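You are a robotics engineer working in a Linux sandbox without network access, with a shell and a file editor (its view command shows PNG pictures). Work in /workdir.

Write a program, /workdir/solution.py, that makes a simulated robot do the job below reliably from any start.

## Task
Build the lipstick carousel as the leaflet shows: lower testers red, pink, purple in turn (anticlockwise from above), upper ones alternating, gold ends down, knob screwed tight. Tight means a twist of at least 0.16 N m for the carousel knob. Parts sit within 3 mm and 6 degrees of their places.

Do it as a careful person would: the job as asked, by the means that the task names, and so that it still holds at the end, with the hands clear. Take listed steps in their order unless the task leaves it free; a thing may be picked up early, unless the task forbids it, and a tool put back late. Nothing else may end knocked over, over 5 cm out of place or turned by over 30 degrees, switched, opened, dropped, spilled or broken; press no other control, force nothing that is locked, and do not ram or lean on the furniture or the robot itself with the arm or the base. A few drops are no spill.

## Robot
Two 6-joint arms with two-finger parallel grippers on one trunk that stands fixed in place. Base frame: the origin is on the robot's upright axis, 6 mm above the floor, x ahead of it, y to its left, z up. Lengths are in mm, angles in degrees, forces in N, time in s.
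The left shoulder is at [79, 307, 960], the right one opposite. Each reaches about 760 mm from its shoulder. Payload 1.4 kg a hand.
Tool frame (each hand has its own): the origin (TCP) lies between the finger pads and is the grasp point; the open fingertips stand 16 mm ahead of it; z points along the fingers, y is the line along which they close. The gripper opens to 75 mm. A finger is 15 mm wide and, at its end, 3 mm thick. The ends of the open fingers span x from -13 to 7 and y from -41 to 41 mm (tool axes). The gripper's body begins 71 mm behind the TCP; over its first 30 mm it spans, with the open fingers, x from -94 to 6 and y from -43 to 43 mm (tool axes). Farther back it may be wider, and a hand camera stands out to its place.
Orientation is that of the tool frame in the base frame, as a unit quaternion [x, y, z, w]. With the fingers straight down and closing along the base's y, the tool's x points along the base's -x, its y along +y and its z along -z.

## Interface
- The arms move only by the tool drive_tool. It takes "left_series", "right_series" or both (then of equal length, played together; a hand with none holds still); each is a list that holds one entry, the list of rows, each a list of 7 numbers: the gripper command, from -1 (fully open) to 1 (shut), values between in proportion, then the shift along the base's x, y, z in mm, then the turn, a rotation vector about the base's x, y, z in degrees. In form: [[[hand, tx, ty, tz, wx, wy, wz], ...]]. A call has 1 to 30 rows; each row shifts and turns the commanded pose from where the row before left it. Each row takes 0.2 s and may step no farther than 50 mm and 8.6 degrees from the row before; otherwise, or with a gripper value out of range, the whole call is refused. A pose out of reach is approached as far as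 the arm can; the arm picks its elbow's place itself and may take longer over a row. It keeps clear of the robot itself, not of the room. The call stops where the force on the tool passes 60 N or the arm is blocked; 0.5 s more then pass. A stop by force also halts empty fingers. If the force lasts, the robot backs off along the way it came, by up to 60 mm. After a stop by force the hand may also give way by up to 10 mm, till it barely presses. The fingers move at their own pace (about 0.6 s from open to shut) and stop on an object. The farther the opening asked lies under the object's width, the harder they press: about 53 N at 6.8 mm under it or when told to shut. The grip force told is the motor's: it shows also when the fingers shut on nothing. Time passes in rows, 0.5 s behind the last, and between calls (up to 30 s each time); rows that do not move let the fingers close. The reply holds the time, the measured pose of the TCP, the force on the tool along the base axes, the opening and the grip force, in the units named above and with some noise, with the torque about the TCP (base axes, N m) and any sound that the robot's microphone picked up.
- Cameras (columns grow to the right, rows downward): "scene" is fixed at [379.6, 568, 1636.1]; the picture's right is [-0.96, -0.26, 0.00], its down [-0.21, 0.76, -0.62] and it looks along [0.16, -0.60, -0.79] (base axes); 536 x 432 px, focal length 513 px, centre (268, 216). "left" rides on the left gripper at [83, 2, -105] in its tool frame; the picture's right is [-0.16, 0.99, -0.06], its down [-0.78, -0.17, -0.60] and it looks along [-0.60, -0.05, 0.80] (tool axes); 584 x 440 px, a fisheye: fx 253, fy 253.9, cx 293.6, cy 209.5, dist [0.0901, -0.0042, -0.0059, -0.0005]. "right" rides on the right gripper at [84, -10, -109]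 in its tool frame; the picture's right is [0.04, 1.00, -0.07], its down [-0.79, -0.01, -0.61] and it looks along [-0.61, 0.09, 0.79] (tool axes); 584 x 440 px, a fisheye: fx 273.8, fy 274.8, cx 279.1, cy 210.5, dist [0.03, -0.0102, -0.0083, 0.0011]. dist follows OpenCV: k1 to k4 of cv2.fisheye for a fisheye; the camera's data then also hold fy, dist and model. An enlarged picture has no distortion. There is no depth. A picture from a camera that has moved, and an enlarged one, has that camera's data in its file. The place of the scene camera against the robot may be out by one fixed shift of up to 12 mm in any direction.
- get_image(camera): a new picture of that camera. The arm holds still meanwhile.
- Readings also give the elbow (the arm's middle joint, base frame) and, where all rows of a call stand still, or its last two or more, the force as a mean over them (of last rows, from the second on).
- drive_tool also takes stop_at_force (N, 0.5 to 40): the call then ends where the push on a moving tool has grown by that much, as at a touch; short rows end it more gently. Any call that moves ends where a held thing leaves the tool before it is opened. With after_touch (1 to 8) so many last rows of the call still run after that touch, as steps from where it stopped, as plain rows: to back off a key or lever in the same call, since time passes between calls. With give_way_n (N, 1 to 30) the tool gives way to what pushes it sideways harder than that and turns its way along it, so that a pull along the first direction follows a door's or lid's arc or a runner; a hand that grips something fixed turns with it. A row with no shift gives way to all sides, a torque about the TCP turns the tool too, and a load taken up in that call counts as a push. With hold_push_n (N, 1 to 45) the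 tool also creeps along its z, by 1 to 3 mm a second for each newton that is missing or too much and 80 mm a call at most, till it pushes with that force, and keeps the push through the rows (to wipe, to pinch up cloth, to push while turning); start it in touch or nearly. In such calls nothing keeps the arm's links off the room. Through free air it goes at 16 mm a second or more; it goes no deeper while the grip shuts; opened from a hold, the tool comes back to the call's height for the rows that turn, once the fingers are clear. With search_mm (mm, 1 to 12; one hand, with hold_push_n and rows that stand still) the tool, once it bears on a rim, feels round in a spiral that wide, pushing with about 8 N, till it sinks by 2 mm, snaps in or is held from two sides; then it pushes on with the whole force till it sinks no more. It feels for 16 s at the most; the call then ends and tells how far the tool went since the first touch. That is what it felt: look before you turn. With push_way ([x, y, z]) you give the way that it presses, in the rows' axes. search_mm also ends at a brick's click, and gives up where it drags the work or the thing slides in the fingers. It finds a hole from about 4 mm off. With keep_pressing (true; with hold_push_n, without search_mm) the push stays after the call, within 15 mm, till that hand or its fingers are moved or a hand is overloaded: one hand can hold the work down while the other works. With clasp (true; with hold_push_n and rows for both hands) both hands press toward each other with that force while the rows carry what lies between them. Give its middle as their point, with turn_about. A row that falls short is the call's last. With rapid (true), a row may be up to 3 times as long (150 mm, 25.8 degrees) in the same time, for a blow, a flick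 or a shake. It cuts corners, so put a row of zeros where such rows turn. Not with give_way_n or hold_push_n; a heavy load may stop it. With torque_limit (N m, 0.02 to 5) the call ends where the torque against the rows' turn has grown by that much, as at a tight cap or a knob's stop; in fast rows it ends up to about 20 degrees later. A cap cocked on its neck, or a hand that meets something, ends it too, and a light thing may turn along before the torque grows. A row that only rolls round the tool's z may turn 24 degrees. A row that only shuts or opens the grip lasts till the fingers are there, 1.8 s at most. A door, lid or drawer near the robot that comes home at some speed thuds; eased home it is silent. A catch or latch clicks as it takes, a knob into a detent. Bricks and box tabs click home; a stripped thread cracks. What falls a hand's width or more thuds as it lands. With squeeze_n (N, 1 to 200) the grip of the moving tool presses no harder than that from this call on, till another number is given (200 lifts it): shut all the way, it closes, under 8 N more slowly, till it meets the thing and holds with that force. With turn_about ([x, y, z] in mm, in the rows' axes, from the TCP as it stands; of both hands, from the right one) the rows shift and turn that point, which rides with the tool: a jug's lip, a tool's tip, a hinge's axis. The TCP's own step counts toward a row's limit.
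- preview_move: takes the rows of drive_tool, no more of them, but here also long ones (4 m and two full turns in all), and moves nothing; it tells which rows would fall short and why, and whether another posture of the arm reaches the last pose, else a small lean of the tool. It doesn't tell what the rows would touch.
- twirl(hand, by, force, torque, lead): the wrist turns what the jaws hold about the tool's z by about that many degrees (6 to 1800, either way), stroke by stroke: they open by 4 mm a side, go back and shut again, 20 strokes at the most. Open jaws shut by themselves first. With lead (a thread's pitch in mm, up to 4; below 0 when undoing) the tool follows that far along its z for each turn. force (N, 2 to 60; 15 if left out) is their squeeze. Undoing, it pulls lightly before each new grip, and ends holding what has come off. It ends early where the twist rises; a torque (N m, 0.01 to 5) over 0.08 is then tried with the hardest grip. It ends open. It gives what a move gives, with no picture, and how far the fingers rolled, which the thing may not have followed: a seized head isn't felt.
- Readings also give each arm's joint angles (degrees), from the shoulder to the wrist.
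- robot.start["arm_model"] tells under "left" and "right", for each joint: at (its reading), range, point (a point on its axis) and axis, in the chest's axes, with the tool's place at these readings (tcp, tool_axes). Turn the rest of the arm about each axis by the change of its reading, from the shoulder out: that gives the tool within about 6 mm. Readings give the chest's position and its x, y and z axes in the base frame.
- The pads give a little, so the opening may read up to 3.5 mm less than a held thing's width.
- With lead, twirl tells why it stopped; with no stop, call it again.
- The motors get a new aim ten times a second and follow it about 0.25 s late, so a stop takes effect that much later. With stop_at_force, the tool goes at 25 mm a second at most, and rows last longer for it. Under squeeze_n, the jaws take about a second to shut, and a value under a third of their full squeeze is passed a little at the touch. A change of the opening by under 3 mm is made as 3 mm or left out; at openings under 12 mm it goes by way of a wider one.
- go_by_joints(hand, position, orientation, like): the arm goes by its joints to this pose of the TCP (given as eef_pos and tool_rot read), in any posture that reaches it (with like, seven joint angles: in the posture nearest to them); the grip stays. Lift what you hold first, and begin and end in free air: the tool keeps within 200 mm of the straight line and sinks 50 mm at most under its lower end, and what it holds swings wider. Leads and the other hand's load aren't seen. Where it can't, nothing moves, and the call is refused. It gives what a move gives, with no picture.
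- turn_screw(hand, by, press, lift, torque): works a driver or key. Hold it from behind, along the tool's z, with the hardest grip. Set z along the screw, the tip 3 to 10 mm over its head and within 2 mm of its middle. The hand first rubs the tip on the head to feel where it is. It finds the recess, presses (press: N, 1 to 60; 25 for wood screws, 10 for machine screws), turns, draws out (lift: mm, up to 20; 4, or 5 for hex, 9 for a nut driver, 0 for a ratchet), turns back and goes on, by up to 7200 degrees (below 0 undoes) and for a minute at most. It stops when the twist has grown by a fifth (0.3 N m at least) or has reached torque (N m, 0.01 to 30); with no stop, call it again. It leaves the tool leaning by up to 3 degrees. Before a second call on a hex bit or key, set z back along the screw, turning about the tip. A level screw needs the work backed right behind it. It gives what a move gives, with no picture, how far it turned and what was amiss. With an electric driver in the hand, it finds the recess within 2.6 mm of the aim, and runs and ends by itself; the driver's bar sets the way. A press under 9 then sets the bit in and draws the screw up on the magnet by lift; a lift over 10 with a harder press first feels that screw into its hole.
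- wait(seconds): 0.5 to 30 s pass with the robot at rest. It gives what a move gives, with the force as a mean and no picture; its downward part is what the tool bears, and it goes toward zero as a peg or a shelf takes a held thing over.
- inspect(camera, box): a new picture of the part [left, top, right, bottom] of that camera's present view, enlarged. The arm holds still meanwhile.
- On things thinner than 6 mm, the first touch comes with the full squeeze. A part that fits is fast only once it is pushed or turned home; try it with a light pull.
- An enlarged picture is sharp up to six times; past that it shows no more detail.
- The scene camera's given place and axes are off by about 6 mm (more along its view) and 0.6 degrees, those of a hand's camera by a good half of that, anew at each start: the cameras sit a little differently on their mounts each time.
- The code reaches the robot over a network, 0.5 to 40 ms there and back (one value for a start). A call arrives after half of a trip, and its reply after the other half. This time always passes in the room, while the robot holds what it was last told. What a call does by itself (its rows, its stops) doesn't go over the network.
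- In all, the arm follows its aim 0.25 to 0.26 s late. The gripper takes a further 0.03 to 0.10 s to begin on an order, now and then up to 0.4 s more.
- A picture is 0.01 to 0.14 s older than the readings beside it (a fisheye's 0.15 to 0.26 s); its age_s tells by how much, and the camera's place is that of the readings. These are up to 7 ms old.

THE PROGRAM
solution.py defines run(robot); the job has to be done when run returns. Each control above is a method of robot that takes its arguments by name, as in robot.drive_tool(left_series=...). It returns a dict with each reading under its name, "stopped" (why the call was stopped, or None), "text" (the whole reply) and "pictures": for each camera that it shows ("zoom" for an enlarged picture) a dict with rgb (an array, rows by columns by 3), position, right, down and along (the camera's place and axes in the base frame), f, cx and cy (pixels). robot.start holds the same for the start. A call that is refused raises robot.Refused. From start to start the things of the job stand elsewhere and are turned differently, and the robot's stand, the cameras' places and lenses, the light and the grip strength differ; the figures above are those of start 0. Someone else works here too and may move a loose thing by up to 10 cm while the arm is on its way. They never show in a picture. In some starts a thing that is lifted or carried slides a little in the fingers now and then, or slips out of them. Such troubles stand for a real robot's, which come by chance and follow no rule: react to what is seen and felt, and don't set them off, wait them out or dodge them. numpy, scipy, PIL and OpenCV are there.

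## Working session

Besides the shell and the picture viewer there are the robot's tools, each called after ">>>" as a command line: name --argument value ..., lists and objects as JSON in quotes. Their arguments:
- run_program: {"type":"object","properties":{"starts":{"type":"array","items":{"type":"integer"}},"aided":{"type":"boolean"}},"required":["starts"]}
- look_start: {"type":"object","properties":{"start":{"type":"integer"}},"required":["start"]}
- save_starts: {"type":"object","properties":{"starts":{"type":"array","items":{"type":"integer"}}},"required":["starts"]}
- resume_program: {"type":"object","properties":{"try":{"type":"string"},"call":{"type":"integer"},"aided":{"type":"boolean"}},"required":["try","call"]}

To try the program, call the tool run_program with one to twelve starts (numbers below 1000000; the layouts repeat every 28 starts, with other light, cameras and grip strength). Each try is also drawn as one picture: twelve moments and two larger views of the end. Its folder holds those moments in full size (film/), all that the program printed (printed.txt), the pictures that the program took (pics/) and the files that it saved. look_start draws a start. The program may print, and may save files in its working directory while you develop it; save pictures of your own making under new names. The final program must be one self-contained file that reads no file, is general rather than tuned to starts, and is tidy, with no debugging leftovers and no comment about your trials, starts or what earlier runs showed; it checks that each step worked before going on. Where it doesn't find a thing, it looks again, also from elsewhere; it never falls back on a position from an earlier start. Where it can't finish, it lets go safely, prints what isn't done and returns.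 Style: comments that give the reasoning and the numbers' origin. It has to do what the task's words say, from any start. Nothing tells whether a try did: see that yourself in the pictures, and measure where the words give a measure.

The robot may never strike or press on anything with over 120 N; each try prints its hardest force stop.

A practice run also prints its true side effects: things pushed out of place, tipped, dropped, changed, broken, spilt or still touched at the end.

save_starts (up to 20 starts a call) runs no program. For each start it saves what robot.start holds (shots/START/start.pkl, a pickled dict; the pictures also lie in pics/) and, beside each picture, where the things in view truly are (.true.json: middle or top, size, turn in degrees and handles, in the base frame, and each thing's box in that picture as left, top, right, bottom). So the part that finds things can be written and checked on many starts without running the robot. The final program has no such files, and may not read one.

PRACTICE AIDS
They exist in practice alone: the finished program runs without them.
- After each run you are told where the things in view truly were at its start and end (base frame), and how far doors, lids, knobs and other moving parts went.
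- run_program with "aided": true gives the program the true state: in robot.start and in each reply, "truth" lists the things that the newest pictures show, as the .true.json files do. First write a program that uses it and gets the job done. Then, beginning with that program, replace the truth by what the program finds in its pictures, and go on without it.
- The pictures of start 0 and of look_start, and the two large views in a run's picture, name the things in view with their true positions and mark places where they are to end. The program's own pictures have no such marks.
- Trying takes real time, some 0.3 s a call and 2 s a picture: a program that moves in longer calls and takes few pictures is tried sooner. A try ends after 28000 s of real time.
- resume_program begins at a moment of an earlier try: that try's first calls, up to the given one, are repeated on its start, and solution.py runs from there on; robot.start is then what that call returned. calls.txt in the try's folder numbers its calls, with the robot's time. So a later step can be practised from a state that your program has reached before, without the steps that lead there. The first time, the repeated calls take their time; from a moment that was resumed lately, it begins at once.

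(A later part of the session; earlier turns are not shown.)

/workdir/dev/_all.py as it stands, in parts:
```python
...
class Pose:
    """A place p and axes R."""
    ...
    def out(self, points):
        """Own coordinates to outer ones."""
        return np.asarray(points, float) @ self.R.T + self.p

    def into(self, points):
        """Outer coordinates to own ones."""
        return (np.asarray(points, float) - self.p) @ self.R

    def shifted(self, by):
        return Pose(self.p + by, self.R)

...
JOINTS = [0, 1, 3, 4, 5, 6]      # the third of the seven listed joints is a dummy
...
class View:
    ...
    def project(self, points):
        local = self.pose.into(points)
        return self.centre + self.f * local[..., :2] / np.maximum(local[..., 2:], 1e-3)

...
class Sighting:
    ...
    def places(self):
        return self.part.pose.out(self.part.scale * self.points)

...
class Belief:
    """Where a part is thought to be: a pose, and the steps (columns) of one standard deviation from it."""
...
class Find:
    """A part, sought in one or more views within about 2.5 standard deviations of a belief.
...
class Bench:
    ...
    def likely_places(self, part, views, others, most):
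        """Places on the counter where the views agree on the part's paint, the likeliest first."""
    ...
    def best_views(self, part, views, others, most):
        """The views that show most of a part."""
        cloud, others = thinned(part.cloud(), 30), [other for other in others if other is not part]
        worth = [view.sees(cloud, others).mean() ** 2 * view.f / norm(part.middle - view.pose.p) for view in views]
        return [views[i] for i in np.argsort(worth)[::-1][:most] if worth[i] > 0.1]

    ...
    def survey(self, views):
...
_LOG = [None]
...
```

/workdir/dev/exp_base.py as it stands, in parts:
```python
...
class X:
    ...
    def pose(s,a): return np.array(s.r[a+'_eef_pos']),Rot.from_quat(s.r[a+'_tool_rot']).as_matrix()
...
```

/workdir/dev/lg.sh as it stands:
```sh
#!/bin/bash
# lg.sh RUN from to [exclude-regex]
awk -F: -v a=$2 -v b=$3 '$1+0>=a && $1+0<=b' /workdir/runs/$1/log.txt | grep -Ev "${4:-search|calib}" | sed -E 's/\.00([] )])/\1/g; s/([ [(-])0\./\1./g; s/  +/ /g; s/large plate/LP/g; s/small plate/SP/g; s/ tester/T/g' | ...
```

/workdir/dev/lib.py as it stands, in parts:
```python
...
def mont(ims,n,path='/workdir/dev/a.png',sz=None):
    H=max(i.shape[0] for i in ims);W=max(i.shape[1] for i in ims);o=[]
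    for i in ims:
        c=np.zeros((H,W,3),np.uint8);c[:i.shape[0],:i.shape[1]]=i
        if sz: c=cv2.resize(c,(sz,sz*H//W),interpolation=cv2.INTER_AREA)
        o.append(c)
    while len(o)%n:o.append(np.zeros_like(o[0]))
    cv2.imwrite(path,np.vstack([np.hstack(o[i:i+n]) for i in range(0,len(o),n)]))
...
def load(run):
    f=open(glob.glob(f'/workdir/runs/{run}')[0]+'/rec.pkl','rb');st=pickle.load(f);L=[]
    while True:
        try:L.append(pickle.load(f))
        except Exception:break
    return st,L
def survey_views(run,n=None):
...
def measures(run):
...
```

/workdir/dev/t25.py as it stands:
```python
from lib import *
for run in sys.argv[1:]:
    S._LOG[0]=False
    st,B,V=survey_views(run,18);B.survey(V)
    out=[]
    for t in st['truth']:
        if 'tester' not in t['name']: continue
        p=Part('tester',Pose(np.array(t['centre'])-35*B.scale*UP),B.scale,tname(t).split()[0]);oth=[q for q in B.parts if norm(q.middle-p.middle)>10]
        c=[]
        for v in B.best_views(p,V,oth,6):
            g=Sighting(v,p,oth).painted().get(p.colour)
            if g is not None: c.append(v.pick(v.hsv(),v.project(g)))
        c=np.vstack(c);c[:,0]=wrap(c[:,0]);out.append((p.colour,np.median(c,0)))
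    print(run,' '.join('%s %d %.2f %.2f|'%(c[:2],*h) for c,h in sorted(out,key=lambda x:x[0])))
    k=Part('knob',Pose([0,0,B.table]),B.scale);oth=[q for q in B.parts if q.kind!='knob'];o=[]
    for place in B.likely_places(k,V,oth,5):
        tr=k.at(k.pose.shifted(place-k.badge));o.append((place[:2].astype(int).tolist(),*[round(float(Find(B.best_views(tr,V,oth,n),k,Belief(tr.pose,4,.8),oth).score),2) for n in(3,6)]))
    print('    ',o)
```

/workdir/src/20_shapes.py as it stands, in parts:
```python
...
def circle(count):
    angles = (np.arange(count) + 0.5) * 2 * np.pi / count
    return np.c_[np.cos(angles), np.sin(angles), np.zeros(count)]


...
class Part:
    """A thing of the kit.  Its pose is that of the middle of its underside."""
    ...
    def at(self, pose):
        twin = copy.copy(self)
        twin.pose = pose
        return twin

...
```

>>> resume_program --try "018_start30" --call 781 --aided true

```text
start 30: the program ran to its end; ended at 1134 s after 12 calls; force stops 0; side effects: lc knob is still touched; picture: runs/021_start30/film.png
truly, at the start (base frame, mm): carousel foot middle [503.0, 19.0, 848.0], turned -93.0 degrees; thrust ring middle [667.0, 116.0, 751.0], turned -97.0 degrees; thrust ring middle [613.0, 353.0, 751.0], turned -111.0 degrees; large carousel plate middle [468.0, 250.0, 764.0], turned -94.0 degrees; spacer tube middle [528.0, 338.0, 770.0], turned -60.0 degrees; small carousel plate middle [620.0, 257.0, 764.0], turned -70.0 degrees; sign drum middle [636.0, -178.0, 768.0], turned -78.0 degrees; red lipstick tester middle [446.0, -219.0, 783.0], turned -154.0 degrees; pink lipstick tester middle [493.0, -186.0, 783.0], turned 86.0 degrees; purple lipstick tester middle [461.0, -103.0,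 783.0], turned 140.0 degrees; red lipstick tester middle [504.0, -108.0, 783.0], turned -50.0 degrees; pink lipstick tester middle [456.0, -141.0, 783.0], turned -81.0 degrees; purple lipstick tester middle [483.0, -263.0, 783.0], turned 169.0 degrees; orange lipstick tester middle [499.0, -147.0, 783.0], turned 123.0 degrees; brown lipstick tester middle [451.0, -180.0, 783.0], turned 27.0 degrees; orange lipstick tester middle [440.0, -257.0, 783.0], turned 31.0 degrees
truly, at the end (base frame, mm): carousel foot middle [457.0, 38.0, 848.0], turned -43.0 degrees; large carousel plate middle [458.0, 38.0, 789.0], turned 164.0 degrees; spacer tube middle [457.0, 38.0, 828.0], turned -19.0 degrees; small carousel plate middle [458.0, 38.0, 877.0], turned 177.0 degrees; sign drum middle [457.0, 38.0, 915.0], turned -98.0 degrees; red lipstick tester middle [446.0, 85.0, 808.0], turned 152.0 degrees; pink lipstick tester middle [504.0, 24.0, 808.0], turned -116.0 degrees; purple lipstick tester middle [422.0, 4.0, 808.0], turned -163.0 degrees; red lipstick tester middle [469.0, -10.0, 808.0], turned 20.0 degrees; pink lipstick tester middle [411.0, 52.0, 808.0], turned -133.0 degrees; purple lipstick tester middle [493.0, 72.0, 808.0], turned 41.0 degrees; orange lipstick tester middle [429.0, 12.0, 896.0], turned -158.0 degrees; brown lipstick tester middle [432.0, 68.0, 896.0], turned -37.0 degrees; orange lipstick tester middle [488.0, 64.0, 896.0], turned -105.0 degrees; brown lipstick tester middle [483.0, 8.0, 896.0], turned 147.0 degrees; carousel knob middle [457.0, 38.0, 948.0], turned 77.0 degrees
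calls 793 real 182 cpu 4 clock 1134.3
```

```bash
cd /workdir && W=210 dev/lg.sh 021_start30 780 900 | head -52
```

```text
782: (60 0) 0 h -59.1 F [2.10 2.30 .60] T [-.06 .04 .15] (484 72 848) -21 0 rel 129.00
783: (60 12) 0 h -58.9 F [-.80 0 10.10] T [0 -.08 .10] (484 72 848) -21 0 rel 129.00
784: (0 12) 0 h -.6 F [-1.50 -1.10 9.80] T [.12 -.10 0] (484 72 848) -21 0 rel 187.00
785: (0 15) 0 h -.2 F [-1.10 .30 11.80] T [.09 -.02 .01] (484 72 848) -21 0 rel 187.00
786: STOP right stopped in row 16 (right hand): the torque grew by the amount asked; the commanded pose is now the measured one <[479.9 72.4 956.4] h1.9 t40.9> [.40 .90 .60]
786: (85 15) .12 h -54.1 F [.40 .90 .60] T [.04 .06 -.02] (484 72 848) -20 0 rel 133.00
787: STOP right stopped in row 2 (right hand): the torque grew by the amount asked; the commanded pose is now the measured one <[481.3 73.5 956.8] h0.5 t41.1> [1.30 3.20 3.90]
787: (85 15) .12 h -55.5 F [1.30 3.20 3.90] T [-.11 .18 -.12] (486 74 848) -17 0 rel 128.00
788: (20 15) 0 h -20.6 F [.30 .10 14.30] T [.11 -.03 -.09] (484 72 848) -3 0 rel 149.00
789: STOP right stopped in row 8 (right hand): the torque grew by the amount asked; the commanded pose is now the measured one <[479.6 71.2 956.2] h12.5 t40.8> [2.40 .30 1.10]
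789: (90 15) .17 h -43.6 F [2.40 .30 1.10] T [.01 .06 .01] (485 72 848) -2 0 rel 125.00
790: (20 15) 0 h -20.9 F [-.30 -.30 15.80] T [.13 .01 -.15] (487 74 848) 12 0 rel 133.00
791: STOP right stopped in row 7 (right hand): the torque grew by the amount asked; the commanded pose is now the measured one <[484.9 77.1 956.2] h19.7 t41.9> [2.30 2.10 3.60]
791: (90 15) .22 h -36.3 F [2.30 2.10 3.60] T [-.17 .18 -.05] (490 79 848) 11 0 rel 120.00
792: (20 15) 0 h -20.6 F [.80 1.10 12.90] T [.13 -.07 -.09] (484 76 848) 14 0 rel 132.00
793: (90 15) .27 h -91.1 F [3.40 1.40 12.60] T [-.23 .05 .06] (457 38 848) -43 0 rel 120.00
```

```bash
cd /workdir && W=220 dev/lg.sh 017_start30 500 900 | grep -E "END|GAP" | head -64 | sed -E 's/<[^>]*>//' | cut -c1-130
```

```text
531: GAP 0 [-.78 -1.18 8.53] miss [-2.11 -.46 -1.37]
533: GAP 0 [-.47 .13 8.21] miss [-.40 .13 -3.15]
535: GAP 0 [-.85 -1.12 8.52] miss [.56 -1.19 1.14]
537: END 0  [1.60 1.30 .50] [7 -4 3] (((505 21 848) -94) ((505 21 954) 133))
540: GAP 1 [-.70 -1.27 8.14] miss [-.73 -.91 1.30]
542: END 1  [-.30 -1.80 .20] [1 6 4] (((505 21 848) -94) ((505 21 954) 29))
545: GAP 2 [-.48 .46 7.49] miss [-1.44 -.09 1.84]
547: GAP 2 [-.92 -1.26 7.86] miss [1.02 -.81 1.22]
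549: END 2  [-1.20 -1.30 -.10] [3 -13 0] (((505 21 848) -94) ((505 21 953) -75))
552: GAP 3 [-.86 -1.34 7.48] miss [-1.24 -.21 .73]
554: END 3  [-.10 -.80 .40] [12 4 3] (((505 22 848) -94) ((505 22 953) -179))
557: GAP 4 [-.81 -.90 7.21] miss [-1.58 -.64 1.20]
559: END 4  [-.20 -1.20 .60] [4 12 2] (((505 22 848) -94) ((505 22 953) 78))
562: GAP 5 [-.94 -1.34 6.81] miss [-2.46 -.90 1.13]
564: GAP 5 [-.97 -1.31 6.85] miss [-.44 -.29 -.40]
566: END 5  [-.30 -.90 1.20] [-1 -6 1] (((505 22 848) -94) ((505 22 952) -26))
569: GAP 6 [-.57 .65 6.14] miss [-.64 -1.03 2.26]
571: GAP 6 [-1.02 -1.11 6.45] miss [.70 -.15 -1.81]
573: END 6  [-.60 -1.20 -.30] [-6 -5 2] (((505 22 848) -94) ((505 22 952) -129))
576: GAP 7 [-.94 -1.22 6.15] miss [-1.13 -.36 -.29]
578: END 7  [0 -.40 0] [3 -4 -1] (((506 22 848) -94) ((506 22 952) 127))
581: GAP 8 [-.97 -1.39 5.83] miss [-1.68 -1.19 1.62]
583: GAP 8 [-.67 .07 5.54] miss [1.12 -.71 1.58]
585: END 8  [-.70 -3.20 -.40] [25 -11 0] (((506 23 848) -94) ((506 23 951) 24))
588: GAP 9 [-.89 -1.20 5.48] miss [-2.53 -.21 -2.62]
590: GAP 9 [-.92 -1.29 5.50] miss [.16 -.22 .28]
592: END 9  [-.60 -1.10 -.20] [11 8 1] (((506 23 848) -94) ((506 23 951) -80))
595: GAP 10 [-.90 -1.18 5.12] miss [-2.94 .79 -.26]
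597: GAP 10 [-.95 -1.25 5.13] miss [1.31 -2.16 .82]
599: GAP 10 [-.91 -1.23 5.15] miss [.36 -.23 -.11]
601: END 10  [-.40 -.70 -.60] [14 -16 5] (((507 23 848) -94) ((507 23 951) 176))
604: GAP 11 [-.90 -1.17 4.84] miss [-3.38 .21 -.50]
606: GAP 11 [-.73 -.11 4.61] miss [1.11 -.85 -1.83]
608: GAP 11 [-.86 -1.21 4.80] miss [-.26 1.18 .38]
610: END 11  [.30 -1.20 -.10] [6 -2 -1] (((507 23 848) -94) ((507 23 950) 72))
613: GAP 12 [-.87 -1.20 4.44] miss [-2.27 .35 1.47]
615: GAP 12 [-.97 -1.45 4.50] miss [.38 -.39 3.01]
617: GAP 12 [-.92 -1.40 4.50] miss [-.01 .26 .78]
619: END 12  [.50 -1.50 0] [4 -3 3] (((507 23 848) -94) ((507 23 950) -31))
622: GAP 13 [-.49 1.26 3.73] miss [-1.28 -1.22 .68]
624: END 13  [.40 -2.20 .20] [6 10 2] (((507 23 848) -94) ((507 23 950) -135))
627: GAP 14 [-.92 -1.17 3.83] miss [-1.35 -.94 -.37]
629: END 14  [-1.90 -2.60 -.20] [8 5 4] (((507 23 848) -95) ((507 24 949) 121))
632: GAP 15 [-.91 -1.31 3.50] miss [-1.68 -1.04 .58]
634: END 15  [-2.90 -3.60 .30] [14 -20 5] (((507 24 848) -95) ((507 24 949) 18))
637: GAP 16 [-.83 -1.19 3.15] miss [-.71 -1.02 .74]
639: END 16  [.60 -1.50 -.10] [-2 2 0] (((508 25 848) -95) ((508 25 949) -86))
642: GAP 17 [-.86 -1.30 2.83] miss [-1.88 -1.22 .61]
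644: GAP 17 [-.88 -1.01 2.77] miss [.56 .74 -1.52]
646: END 17  [.10 -.40 .90] [1 15 4] (((508 25 848) -95) ((508 25 948) 171))
649: GAP 18 [-.82 -1.10 2.43] miss [-1 -.74 2.75]
651: GAP 18 [-.92 -1.22 2.47] miss [-.03 -1.25 1.83]
653: GAP 18 [-.87 -1.01 2.41] miss [-.78 .31 -.97]
655: END 18  [-1 -1.10 0] [2 3 1] (((508 25 848) -95) ((508 25 948) 67))
658: GAP 19 [-.81 -.90 2.11] miss [-1.36 .14 -.12]
660: END 19  [-1 -1.20 .10] [5 -5 12] (((507 28 848) -166) ((507 28 948) -36))
663: GAP 20 [-.86 -.13 1.91] miss [-1.03 -.52 -1.04]
665: END 20  [0 -.80 -.20] [-20 9 11] (((504 30 848) 91) ((504 30 948) -139))
668: GAP 21 [.06 -.37 1.92] miss [-1.35 .72 -1.06]
670: END 21  [-2.50 -4 .20] [18 3 18] (((502 31 848) -12) ((502 31 948) 118))
673: GAP 22 [-.27 -.31 1.85] miss [-1.05 -.14 .10]
675: END 22  [.50 1.90 .20] [10 -10 7] (((499 33 848) -115) ((499 33 948) 15))
678: GAP 23 [-.53 -.69 2.02] miss [-.64 1.39 -1.20]
680: END 23  [-.90 -.60 .30] [9 -5 6] (((500 33 848) 142) ((500 33 948) -89))
```

```bash
cd /workdir/dev && cat > t28.py <<'E'
from lib import *
# find the leaflet's top-view panel in the scene pictures by feature matching against start 0
def im(s): return cv2.imread(f'/workdir/shots/{s}/pics/000_scene.png')
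up=lambda a:cv2.resize(a,None,fx=3,fy=3,interpolation=cv2.INTER_CUBIC)
sift=cv2.SIFT_create();a=up(im(0));m=np.zeros(a.shape[:2],np.uint8);cv2.fillPoly(m,[3*np.array([[0,180],[120,90],[205,190],[45,360],[0,340]])],255)
ka,da=sift.detectAndCompute(a,m);out=[]
for s in range(28):
    b=up(im(s));kb,db=sift.detectAndCompute(b,None)
    g=[x for x,y in cv2.BFMatcher().knnMatch(da,db,k=2) if x.distance<.8*y.distance]
    H,_=cv2.findHomography(np.float32([kb[x.trainIdx].pt for x in g]),np.float32([ka[x.queryIdx].pt for x in g]),cv2.RANSAC,4)
    w=cv2.warpPerspective(b,H,a.shape[1::-1])[3*184:3*230,3*152:3*194];out.append(w)
mont(out,7)
E
python t28.py
```

```text
(no output)
```

View /workdir/dev/a.png

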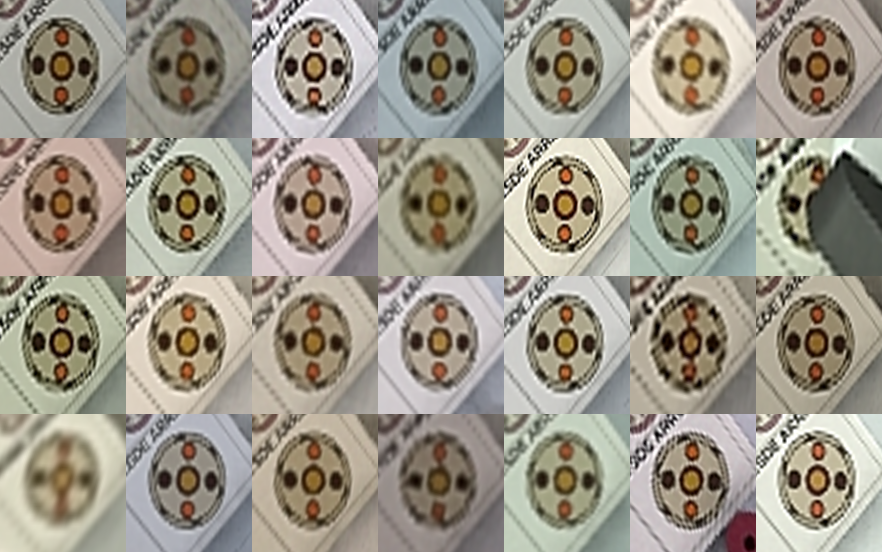

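```bash
cd /workdir/dev && (python t25.py 008_start28 008_start29 014_start30 008_start33 014_start31 | grep -v '|' & python t25.py 008_start37 008_start44 008_start52 008_start54 014_start34 | grep -v '|' ; wait)
```

```text
     [([626, -280], 0.78, 0.78), ([626, -520], 0.57, 0.5)]
     [([690, -164], 0.79, 0.79), ([818, 316], 0.3, 0.27), ([822, 348], 0.07, 0.2), ([330, -108], 0.24, 0.14), ([846, 96], 0.22, 0.06)]
     [([778, -148], 0.65, 0.62), ([810, 192], 0.24, 0.24), ([830, 12], 0.21, 0.14), ([814, 232], 0.0, 0.18), ([830, 48], 0.0, 0.0)]
     [([730, -128], 0.77, 0.76), ([598, -396], 0.75, 0.71), ([846, 4], 0.45, 0.24), ([846, 36], 0.03, 0.0), ([814, 332], 0.37, 0.27)]
     [([730, -224], 0.73, 0.66), ([622, -388], 0.25, 0.27), ([358, -180], 0.2, 0.2), ([330, -132], 0.21, 0.16), ([794, 380], 0.26, 0.24)]
     [([646, -284], 0.89, 0.86), ([566, -484], 0.71, 0.6), ([806, -76], 0.14, 0.08), ([810, -44], 0.07, 0.12), ([806, 0], 0.0, 0.0)]
     [([694, -52], 0.75, 0.77), ([614, -364], 0.73, 0.68), ([786, 432], 0.32, 0.07), ([786, 204], 0.17, 0.18), ([786, 236], 0.08, 0.0)]
     [([738, -180], 0.71, 0.62), ([846, -12], 0.34, 0.15), ([846, 24], 0.0, 0.0), ([806, 208], 0.21, 0.27), ([798, 160], 0.25, 0.14)]
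     [([690, -304], 0.81, 0.79), ([454, -508], 0.64, 0.54), ([834, 228], 0.29, 0.24), ([838, 268], 0.02, 0.17), ([822, 44], 0.0, 0.0)]
     [([742, -180], 0.75, 0.67), ([566, -480], 0.75, 0.7), ([522, -200], 0.32, 0.34), ([822, 4], 0.1, 0.13), ([826, 40], 0.04, 0.0)]
```

```bash
cd /workdir/dev && cat > t29.py <<'E'
from lib import *
ims=[]
for run in sys.argv[1:]:
    S._LOG[0]=False
    st,B,V=survey_views(run,18);B.survey(V)
    k=Part('knob',Pose([0,0,B.table]),B.scale);oth=[q for q in B.parts if q.kind!='knob']
    for place in B.likely_places(k,V,oth,2):
        tr=k.at(k.pose.shifted(place-k.badge));f=Find(B.best_views(tr,V,oth,4),k,Belief(tr.pose,4,.8),oth)
        print(place,np.array([f.edges,f.fit,f.paints,f.score]))
        for s in f.sightings[:4]:
            v=s.view;c=v.project(f.part.middle);r=v.f*40/v.pose.into(f.part.middle)[2];z=110/r
            im=cv2.warpAffine(v.rgb[:,:,::-1],np.array([[z,0,110-z*c[0]],[0,z,110-z*c[1]]]),(220,220),flags=cv2.INTER_CUBIC)
            for p in v.project(s.places()): cv2.circle(im,tuple(int(x) for x in 110+z*(p-c)),1,(0,255,0),-1)
            ims.append(im[::-1,::-1])
mont(ims,4)
E
python t29.py 014_start34 008_start52
```

```text
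[ 730.   -224.    758.79] [0.62 0.77 0.69 0.68]
[ 622.   -388.    758.79] [0.18 0.26 0.17 0.22]
[ 778.   -148.    745.02] [0.67 0.65 0.63 0.66]
[810.   192.   745.02] [0.15 0.31 0.13 0.2 ]
```

View /workdir/dev/a.png

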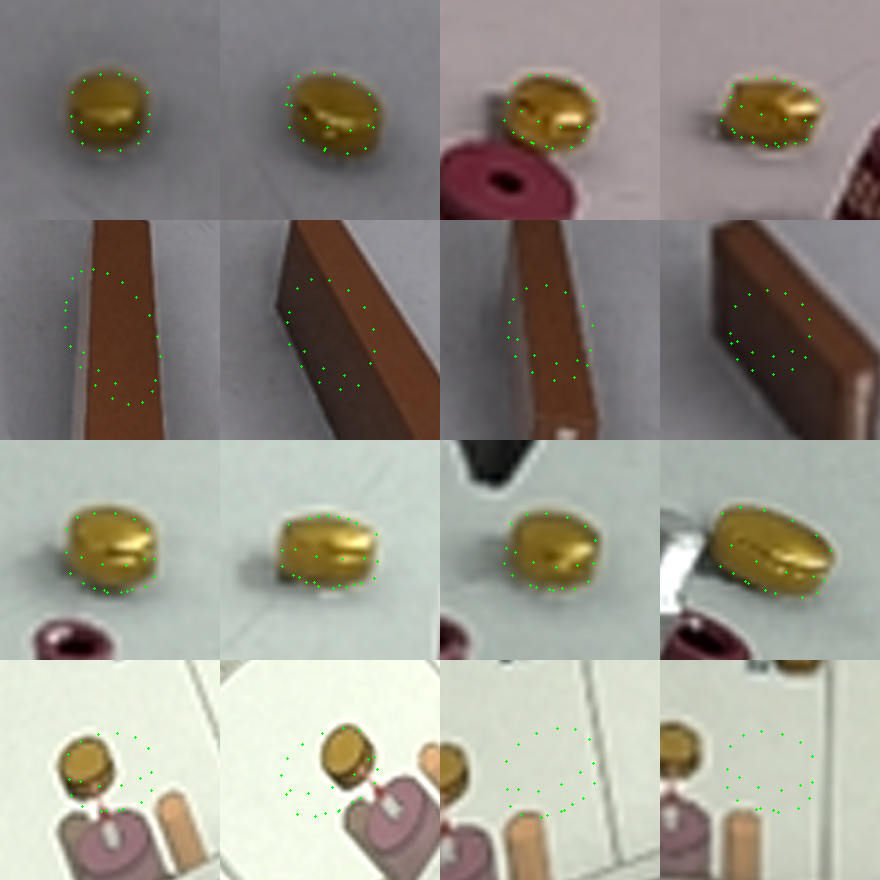

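```bash
cd /workdir/dev && python t29.py 014_start30 008_start29
```

```text
[ 738.   -180.    757.19] [0.66 0.73 0.6  0.67]
[846.   -12.   757.19] [0.19 0.57 0.51 0.33]
[694.   -52.   760.69] [0.76 0.63 0.92 0.76]
[ 614.   -364.    760.69] [0.81 0.59 0.57 0.7 ]
```

View /workdir/dev/a.png

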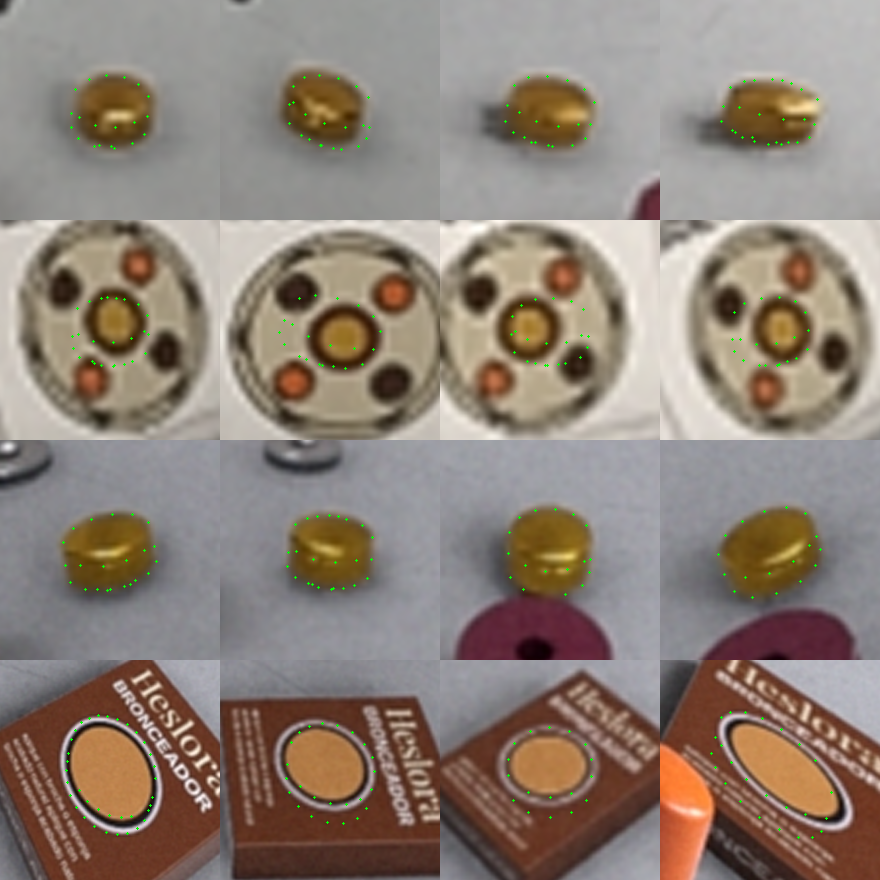

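```bash
cd /workdir && W=170 dev/lg.sh 016_start30 500 535 'finds|meas|search' | grep -v "TRUTH drum"
```

```text
500: move right 6 <[ 728.3 -178.7 798.1] h10.0 t48.0> miss [-.03 -.24 .68 -.94 -.09 -.01] F [-1.20 -.70 -1] op 26.90
501: move right 23 <[502.1 12.6 981.2] h60.2 t48.4> miss [.22 .10 -.40 .41 -.13 -.44] F [.90 .50 0] op 26.90
503: TRUTH knob (506 19 970) tilt 0 yaw -50 est-true [-.24 -.59 -.55] lean .45
503: line-up miss [1.39 1.48 -8.12] lean .45
504: move right 2 <[502.5 13.5 972.4] h60.3 t48.0> miss [.19 .01 -.24 .33 -0 -.40] F [.80 -1.20 -.30] op 26.90
506: TRUTH knob (506 20 962) tilt 1 yaw -50 est-true [.15 -.88 -1.44] lean .30
506: line-up miss [.45 1.74 .12] lean .30
507: move right 1 <[501.3 14. 971.5] h60.6 t48.1> miss [.13 .02 -.22 .12 -.15 -0] F [-.30 -.30 -.10] op 26.90
509: TRUTH knob (505 20 960) tilt 1 yaw -49 est-true [-.14 -.13 -.39] lean .41
509: line-up miss [.61 .39 1.35] lean .41
510: move right 2 <[501. 14.3 968.5] h60.6 t47.8> miss [.04 .13 -.06 .08 .02 -.10] F [.40 -.50 -.50] op 26.90
512: TRUTH knob (505 20 958) tilt 1 yaw -49 est-true [-.74 -.36 -1.38] lean .87
512: KNOB-TIP down [-.98 -.15 -1.09] .87 [.40 -.50 -.50] [.02 -.02 0]
513: move right 1 <[501.1 14.7 965.6] h60.7 t47.6> miss [.02 -.23 .09 -.07 .01 0] F [-1.30 -.10 -.10] op 26.90
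515: TRUTH knob (505 21 955) tilt 0 yaw -49 est-true [-.23 -.34 -1.42] lean .28
515: KNOB-TIP down [-.19 -0 -3.93] .28 [-1.30 -.10 -.10] [-.04 -.09 0]
515: CHECKPOINT 600.30
516: move right 2 <[501.1 14.6 965.4] h60.7 t47.4> miss [.06 .21 .16 .23 .31 .10] F [-1.80 -.40 .50] op 26.90
518: TRUTH knob (505 21 955) tilt 0 yaw -49 est-true [-.51 -.77 -1.54] lean .29
518: KNOB-TIP press [-.09 -.05 -4.01] .29 [-1.80 -.40 .50] [-.03 -.05 .02]
519: move right 5 <[498.9 16.3 965.8] h35.8 t48.0> miss [.07 .29 .21 .13 .12 .04] F [-.20 -1.30 2.30] op 26.90
521: TRUTH knob (505 21 955) tilt 0 yaw -74 est-true [-.92 -1.14 -.95] lean .52
521: KNOB-TIP turn [-.16 -.34 -4.02] .52 [-.20 -1.30 2.30] [-.04 .05 .04]
522: move right 5 <[497.5 19.3 965.5] h10.9 t47.9> miss [.02 .20 .28 -.01 -.03 .24] F [1 .40 -.80] op 26.90
524: TRUTH knob (505 21 954) tilt 0 yaw -99 est-true [-1.82 -.78 -.18] lean .27
524: KNOB-TIP turn [.01 -.17 -4.19] .27 [1 .40 -.80] [-.01 .03 .07]
525: move right 5 <[498.1 23.5 965.3] h-14.0 t48.2> miss [-.03 -.10 .76 -.04 -.24 .45] F [-.80 -1.70 -1] op 26.90
527: TRUTH knob (505 21 954) tilt 0 yaw -124 est-true [-1.12 .81 -.44] lean .22
527: KNOB-TIP turn [-.42 .01 -4.18] .22 [-.80 -1.70 -1] [.05 -.02 .05]
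527: CHECKPOINT 608.70
528: move right 3 <[498.5 23.2 966.1] h-14.0 t48.3> miss [.10 -.61 .14 -.73 .96 .09] F [-.10 -1 -2.50] op 26.90
530: TRUTH knob (505 21 954) tilt 0 yaw -124 est-true [-.52 .40 .31] lean .19
530: KNOB-TIP pull [.09 -.09 -4.34] .19 [-.10 -1 -2.50] [.15 0 .03]
```

```bash
cd /workdir && for r in 014_start28 014_start34; do echo $r; tail -n 22 runs/$r/log.txt | grep -Ev 'finds|meas' | cut -c1-170 | tail -11; done; grep -h STOP runs/01[0-4]*/log.txt | cut -c1-220
```

```text
014_start28
52:   move left 23 <[529.5 -30.6 987.5] h-35.1 t52.3> miss [0.08 -0.14 0.42 -0.13 -0.20 0.05] F [0.70 -0.90 -1.10] op 32.80
54:      TRUTH ring (535.00 -37.00 977.00) tilt 1 yaw -145.00 est-true [2.63 0.15 -0.91] lean 0.45
54:      TRUTH foot (533.00 -36.00 845.00) tilt 0 yaw -87.00 est-true [2.94 0.05 0.86] lean 0.05
54:  line-up miss [-1.78 -0.29 -11.41] lean 0.45
55:   move left 3 <[527.7 -30.  976.5] h-35.5 t52.8> miss [0.21 0.03 0.02 0.02 0.17 0.22] F [1.90 -2.00 -0.10] op 32.80
57:      TRUTH ring (533.00 -36.00 966.00) tilt 1 yaw -145.00 est-true [3.14 -0.15 -0.92] lean 0.73
57:      TRUTH foot (533.00 -36.00 845.00) tilt 0 yaw -87.00 est-true [3.11 -0.70 1.57] lean 0.07
57:  line-up miss [0.42 -0.59 0.32] lean 0.73
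58:   move left 4 <[528.6 -30.9 967.9] h-35.6 t52.1> miss [-0.10 0.04 -0.04 0.24 -0.08 -0.00] F [-0.60 0.30 0.00] op 32.80
60:   move left 34 <[536.7 -35.1 791.5] h-35.2 t66.0> miss [0.05 0.76 0.57 2.60 -0.03 0.16] F [2.50 -1.60 0.90] op 32.80
62:   move left 4 <[500.5 -10.6 803.8] h-35.2 t64.8> miss [0.03 0.14 0.14 0.38 0.03 0.03] F [0.70 -0.20 -0.60] op 47.60
014_start34
265:   move right 3 <[490.2  16.4 861.2] h36.6 t44.5> miss [-0.19 -0.01 0.04 -0.72 -0.11 -0.12] F [-0.50 0.20 0.80] op 17.50
267:      TRUTH purple tester (491.00 19.00 829.00) tilt 1 yaw -97.00 est-true [0.00 -1.88 -0.20] lean 0.70
267:      TRUTH large plate (537.00 43.00 792.00) tilt 0 yaw 145.00 est-true [0.33 -2.50 -0.09] lean 0.16
267:  line-up miss [3.03 1.30 1.86] lean 0.70
268:   move right 1 <[491.8  18.3 862.5] h36.5 t45.3> miss [0.05 -0.04 -0.16 0.33 -0.09 0.10] F [0.60 0.00 -0.40] op 17.50
270:      TRUTH purple tester (493.00 21.00 830.00) tilt 0 yaw -97.00 est-true [0.05 -1.86 0.19] lean 0.16
270:      TRUTH large plate (537.00 43.00 792.00) tilt 0 yaw 145.00 est-true [0.50 -2.25 0.41] lean 0.11
270:  line-up miss [-0.04 0.98 0.93] lean 0.16
271:   move right 3 <[493.6  20.9 859.5] h36.7 t45.7> miss [0.11 0.28 0.19 0.30 0.04 0.00] F [0.00 -0.60 1.20] op 17.50
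272:   move right 4 <[497.5  24.2 858.1] h36.7 t47.6> miss [0.06 0.85 0.38 1.22 0.18 0.07] F [-0.80 -1.20 2.20] op 17.50
274:   move right 4 <[470.7   4.5 887.7] h36.5 t47.2> miss [-0.15 0.06 0.28 0.21 -0.41 -0.04] F [1.20 0.70 0.60] op 32.30
236: STOP right stopped in row 6 (right hand): the held thing left the tool; the commanded pose is now the measured one <[ 487.1 -176.4  831.1] h8.2 t46.8> [0.10 0.90 -1.70]
```

```bash
cd /workdir/dev && python - <<'E'
from lib import *
st,L=load('020_start30')
for i in (3,4,5,10,19,20,21,37,38,40,41,43,44,45,46,47,48,49):
    r=L[i][2];print(782+i,r['right_eef_pos'],r['right_ft_force'],r['right_opening'],r['right_grasp_force'],np.array(r['right_joint angles'])[JOINTS],[(t['yaw']) for t in r['truth'] if t['name'] in('sign drum','carousel foot','small carousel plate')])
E
```

```text
785 [473.3, 81.9, 968.6] [-1.9, -1.5, -1.0] 26.8 34.0 [ 46.5  39.5  61.3  39.4 109.5  27.3] [-4.0, -144.0, -59.0]
786 [471.3, 82.3, 963.4] [0.4, 1.8, 11.5] 26.8 34.3 [ 46.5  40.1  61.2  40.  109.2  27.6] [-4.0, -144.0, -59.0]
787 [471.8, 80.9, 963.4] [0.4, 1.8, 12.3] 26.8 34.3 [ 46.3  39.1  63.   38.2 108.8  26.6] [-4.0, -144.0, -59.0]
792 [472.5, 78.8, 964.7] [0.1, -0.3, 10.3] 26.8 33.8 [44.  35.9 68.9 32.1 98.  12.4] [-4.0, -144.0, -59.0]
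801 [475.0, 75.4, 965.4] [0.6, 0.5, 9.8] 26.8 33.3 [ 39.4  36.   68.9  32.   77.6 -12.2] [-4.0, -144.0, -59.0]
802 [476.8, 76.8, 971.1] [-0.3, -0.8, -1.0] 26.8 34.1 [ 39.3  35.7  68.6  31.6  77.2 -12.7] [-4.0, -144.0, -59.0]
803 [476.2, 77.5, 971.2] [1.2, 2.2, 0.5] 26.8 34.2 [ 39.7  35.3  69.2  31.   78.7 -10.7] [-4.0, -144.0, -59.0]
819 [472.7, 84.3, 967.5] [-0.8, -0.9, -0.4] 26.8 33.6 [ 47.3  42.6  55.7  44.9 113.3  33.9] [-12.0, -152.0, -67.0]
820 [471.8, 84.7, 965.4] [0.5, 0.5, 4.7] 26.8 33.8 [ 47.4  42.8  55.6  45.1 113.3  34.1] [-12.0, -153.0, -67.0]
822 [472.0, 85.9, 964.3] [0.0, -0.9, 3.8] 26.8 34.0 [ 48.3  47.   47.8  52.5 117.5  42.3] [-12.0, -153.0, -68.0]
823 [470.7, 86.0, 961.5] [-0.6, 0.6, 11.3] 26.8 34.1 [ 48.3  47.6  47.   53.4 117.3  42.7] [-13.0, -153.0, -68.0]
825 [473.1, 89.7, 962.7] [-0.4, 0.2, 10.7] 26.8 33.8 [ 49.   56.3  30.   65.8 120.9  50.7] [-17.0, -157.0, -72.0]
826 [471.7, 89.0, 958.0] [0.4, 0.8, 18.6] 26.8 33.7 [ 49.   55.8  31.8  65.  120.6  50.9] [-17.0, -157.0, -72.0]
827 [471.1, 87.5, 957.3] [0.8, -0.1, 17.8] 26.7 33.6 [ 49.4  56.3  31.   66.5 122.7  54.5] [-19.0, -160.0, -75.0]
828 [470.7, 84.9, 956.6] [1.2, 0.6, 18.3] 26.7 33.4 [ 49.6  56.3  31.1  67.5 124.3  58.6] [-22.0, -163.0, -78.0]
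829 [470.4, 82.2, 957.7] [1.4, -2.0, 17.7] 26.9 34.6 [ 49.7  56.3  31.1  68.7 126.   63. ] [-26.0, -166.0, -81.0]
830 [471.6, 81.2, 961.6] [0.7, 0.7, 7.7] 26.9 34.4 [ 49.8  56.3  30.5  69.3 127.   64. ] [-26.0, -167.0, -81.0]
831 [473.6, 81.5, 965.0] [0.1, -1.0, 0.3] 26.9 34.4 [ 49.8  56.9  28.6  70.  127.3  63.6] [-26.0, -167.0, -81.0]
```

```bash
cd /workdir/dev && ls /tmp/m_*; cat replay.py; cat > t30.py <<'E'
from lib import *
import collections
S._LOG[0]=False
D=collections.defaultdict(list)
for run in sys.argv[1:]:
    for e,views,B,parts in measures(run):
        for i,v in enumerate(views):
            for j,(p,b) in enumerate(B.items()):
                f=Find([v],p,b,parts);D[(len(views),len(B),j,p.kind,i)].append(f.score)
for k in sorted(D): print(k,len(D[k]),np.sort(D[k])[:4],'%.2f'%np.median(D[k]))
E
time python t30.py 014_start30 014_start34
```

```text
/tmp/m_012_start28.pkl
/tmp/m_012_start30.pkl
/tmp/m_015_start30.pkl
"""replay.py RUN : runs the run's own solution on its record, saves each measure() call as plain data"""
import os,sys,pickle,tempfile,numpy as np
os.environ['OPENBLAS_NUM_THREADS']='1'
run=sys.argv[1];d='/workdir/runs/'+run
f=open(d+'/rec.pkl','rb');st=pickle.load(f)
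class End(BaseException):pass
class R:
    start=st;n=0
    class Refused(Exception):pass
    def __getattr__(s,name):
        def call(**k):
            try:nm,kk,r=pickle.load(f)
            except Exception: raise End
            assert nm==name,(nm,name,R.n);R.n+=1;return r
        return call
G={'__name__':'sol'};exec(compile(open(d+'/solution.py').read(),'sol','exec'),G);G['_LOG'][0]=False
out=[];m=G['measure'];pp=lambda p:(p.p.copy(),p.R.copy())
pt=lambda p:dict(kind=p.kind,colour=p.colour,pose=pp(p.pose),sunk=p.sunk,scale=p.scale)
def measure(views,beliefs,others,*a,**k):
    e=dict(n=R.n,parts=[pt(p) for p in others],beliefs={others.index(p):(pp(b.pose),b.steps) for p,b in beliefs.items()},
      views=[dict(pic=dict(rgb=v.rgb,f=v.f,cx=v.centre[0]+.5,cy=v.centre[1]+.5),pose=pp(v.expected),gains=v.gains.copy(),spread=v.spread,side=v.arm.side,
         hands=[(pp(a.seen_mount),pp(a.pose),a.opening) for a in(v.arm,v.arm.other)]) for v in views])
    t=m(views,beliefs,others,*a,**k);e['twins']={others.index(p):pp(q.pose) for p,q in t.items()};e['vposes']=[pp(v.pose) for v in views];out.append(e);return t
G['measure']=measure
os.chdir(tempfile.mkdtemp());R.truth=None;R.last=st;G['REC']=R()
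try:G['_run'](G['REC'])
except (End,Exception) as e:print('ended',repr(e))
pickle.dump((st.get('truth'),out),open('/tmp/m_%s.pkl'%run,'wb'));print(len(out))Traceback (most recent call last):
  File "/workdir/dev/t30.py", line 6, in <module>
    for e,views,B,parts in measures(run):
                           ~~~~~~~~^^^^^
  File "/workdir/dev/lib.py", line 59, in measures
    T,out=pickle.load(open('/tmp/m_%s.pkl'%run,'rb'))
                      ~~~~^^^^^^^^^^^^^^^^^^^^^^^^^^
FileNotFoundError: [Errno 2] No such file or directory: '/tmp/m_014_start30.pkl'

real	0m0.293s
user	0m0.260s
sys	0m0.032s
```

```bash
cd /workdir/dev && (python replay.py 014_start30 & python replay.py 014_start34; wait) && time python t30.py 014_start30 014_start34
```

```text
ended Trouble('the purple tester is not in its place')
64
120
(1, 1, 0, 'drum', 0) 2 [0.74 0.8 ] 0.77
(1, 1, 0, 'large plate', 0) 8 [0.75 0.78 0.78 0.78] 0.79
(1, 1, 0, 'ring', 0) 11 [0.76 0.78 0.79 0.79] 0.80
(1, 1, 0, 'small plate', 0) 3 [0.84 0.87 0.88] 0.87
(1, 1, 0, 'spacer', 0) 4 [0.84 0.84 0.84 0.85] 0.84
(1, 1, 0, 'tester', 0) 53 [0.69 0.75 0.77 0.77] 0.85
(2, 1, 0, 'drum', 0) 1 [0.77] 0.77
(2, 1, 0, 'drum', 1) 1 [0.75] 0.75
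(2, 1, 0, 'large plate', 0) 8 [0.74 0.75 0.79 0.8 ] 0.80
(2, 1, 0, 'large plate', 1) 8 [0.52 0.67 0.77 0.82] 0.84
(2, 1, 0, 'ring', 0) 3 [0.72 0.74 0.78] 0.74
(2, 1, 0, 'ring', 1) 3 [0.51 0.6  0.74] 0.60
(2, 1, 0, 'small plate', 0) 4 [0.38 0.39 0.79 0.86] 0.59
(2, 1, 0, 'small plate', 1) 4 [0.5  0.54 0.78 0.88] 0.66
(2, 1, 0, 'spacer', 0) 1 [0.82] 0.82
(2, 1, 0, 'spacer', 1) 1 [0.88] 0.88
(2, 1, 0, 'tester', 0) 16 [0.23 0.75 0.77 0.82] 0.88
(2, 1, 0, 'tester', 1) 16 [0.12 0.69 0.69 0.69] 0.72
(2, 2, 0, 'drum', 0) 3 [0.82 0.83 0.84] 0.83
(2, 2, 0, 'drum', 1) 3 [0.77 0.78 0.83] 0.78
(2, 2, 0, 'large plate', 0) 6 [0.81 0.81 0.82 0.85] 0.84
(2, 2, 0, 'large plate', 1) 6 [0.78 0.81 0.82 0.82] 0.82
(2, 2, 0, 'ring', 0) 7 [0.76 0.76 0.77 0.78] 0.78
(2, 2, 0, 'ring', 1) 7 [0.76 0.76 0.76 0.77] 0.77
(2, 2, 0, 'small plate', 0) 3 [0.84 0.85 0.86] 0.85
(2, 2, 0, 'small plate', 1) 3 [0.83 0.84 0.85] 0.84
(2, 2, 0, 'spacer', 0) 4 [0.84 0.9  0.91 0.91] 0.90
(2, 2, 0, 'spacer', 1) 4 [0.96 0.96 0.97 0.97] 0.96
(2, 2, 0, 'tester', 0) 47 [0.85 0.85 0.85 0.85] 0.89
(2, 2, 0, 'tester', 1) 47 [0.8  0.81 0.82 0.82] 0.85
(2, 2, 1, 'foot', 0) 23 [0.51 0.53 0.55 0.6 ] 0.71
(2, 2, 1, 'foot', 1) 23 [0.66 0.68 0.69 0.79] 0.84
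(2, 2, 1, 'large plate', 0) 35 [0.83 0.83 0.84 0.84] 0.87
(2, 2, 1, 'large plate', 1) 35 [0.78 0.78 0.78 0.8 ] 0.85
(2, 2, 1, 'small plate', 0) 12 [0.62 0.76 0.83 0.84] 0.86
(2, 2, 1, 'small plate', 1) 12 [0.54 0.57 0.79 0.79] 0.81
real	0m29.514s
user	0m28.925s
sys	0m0.586s
```

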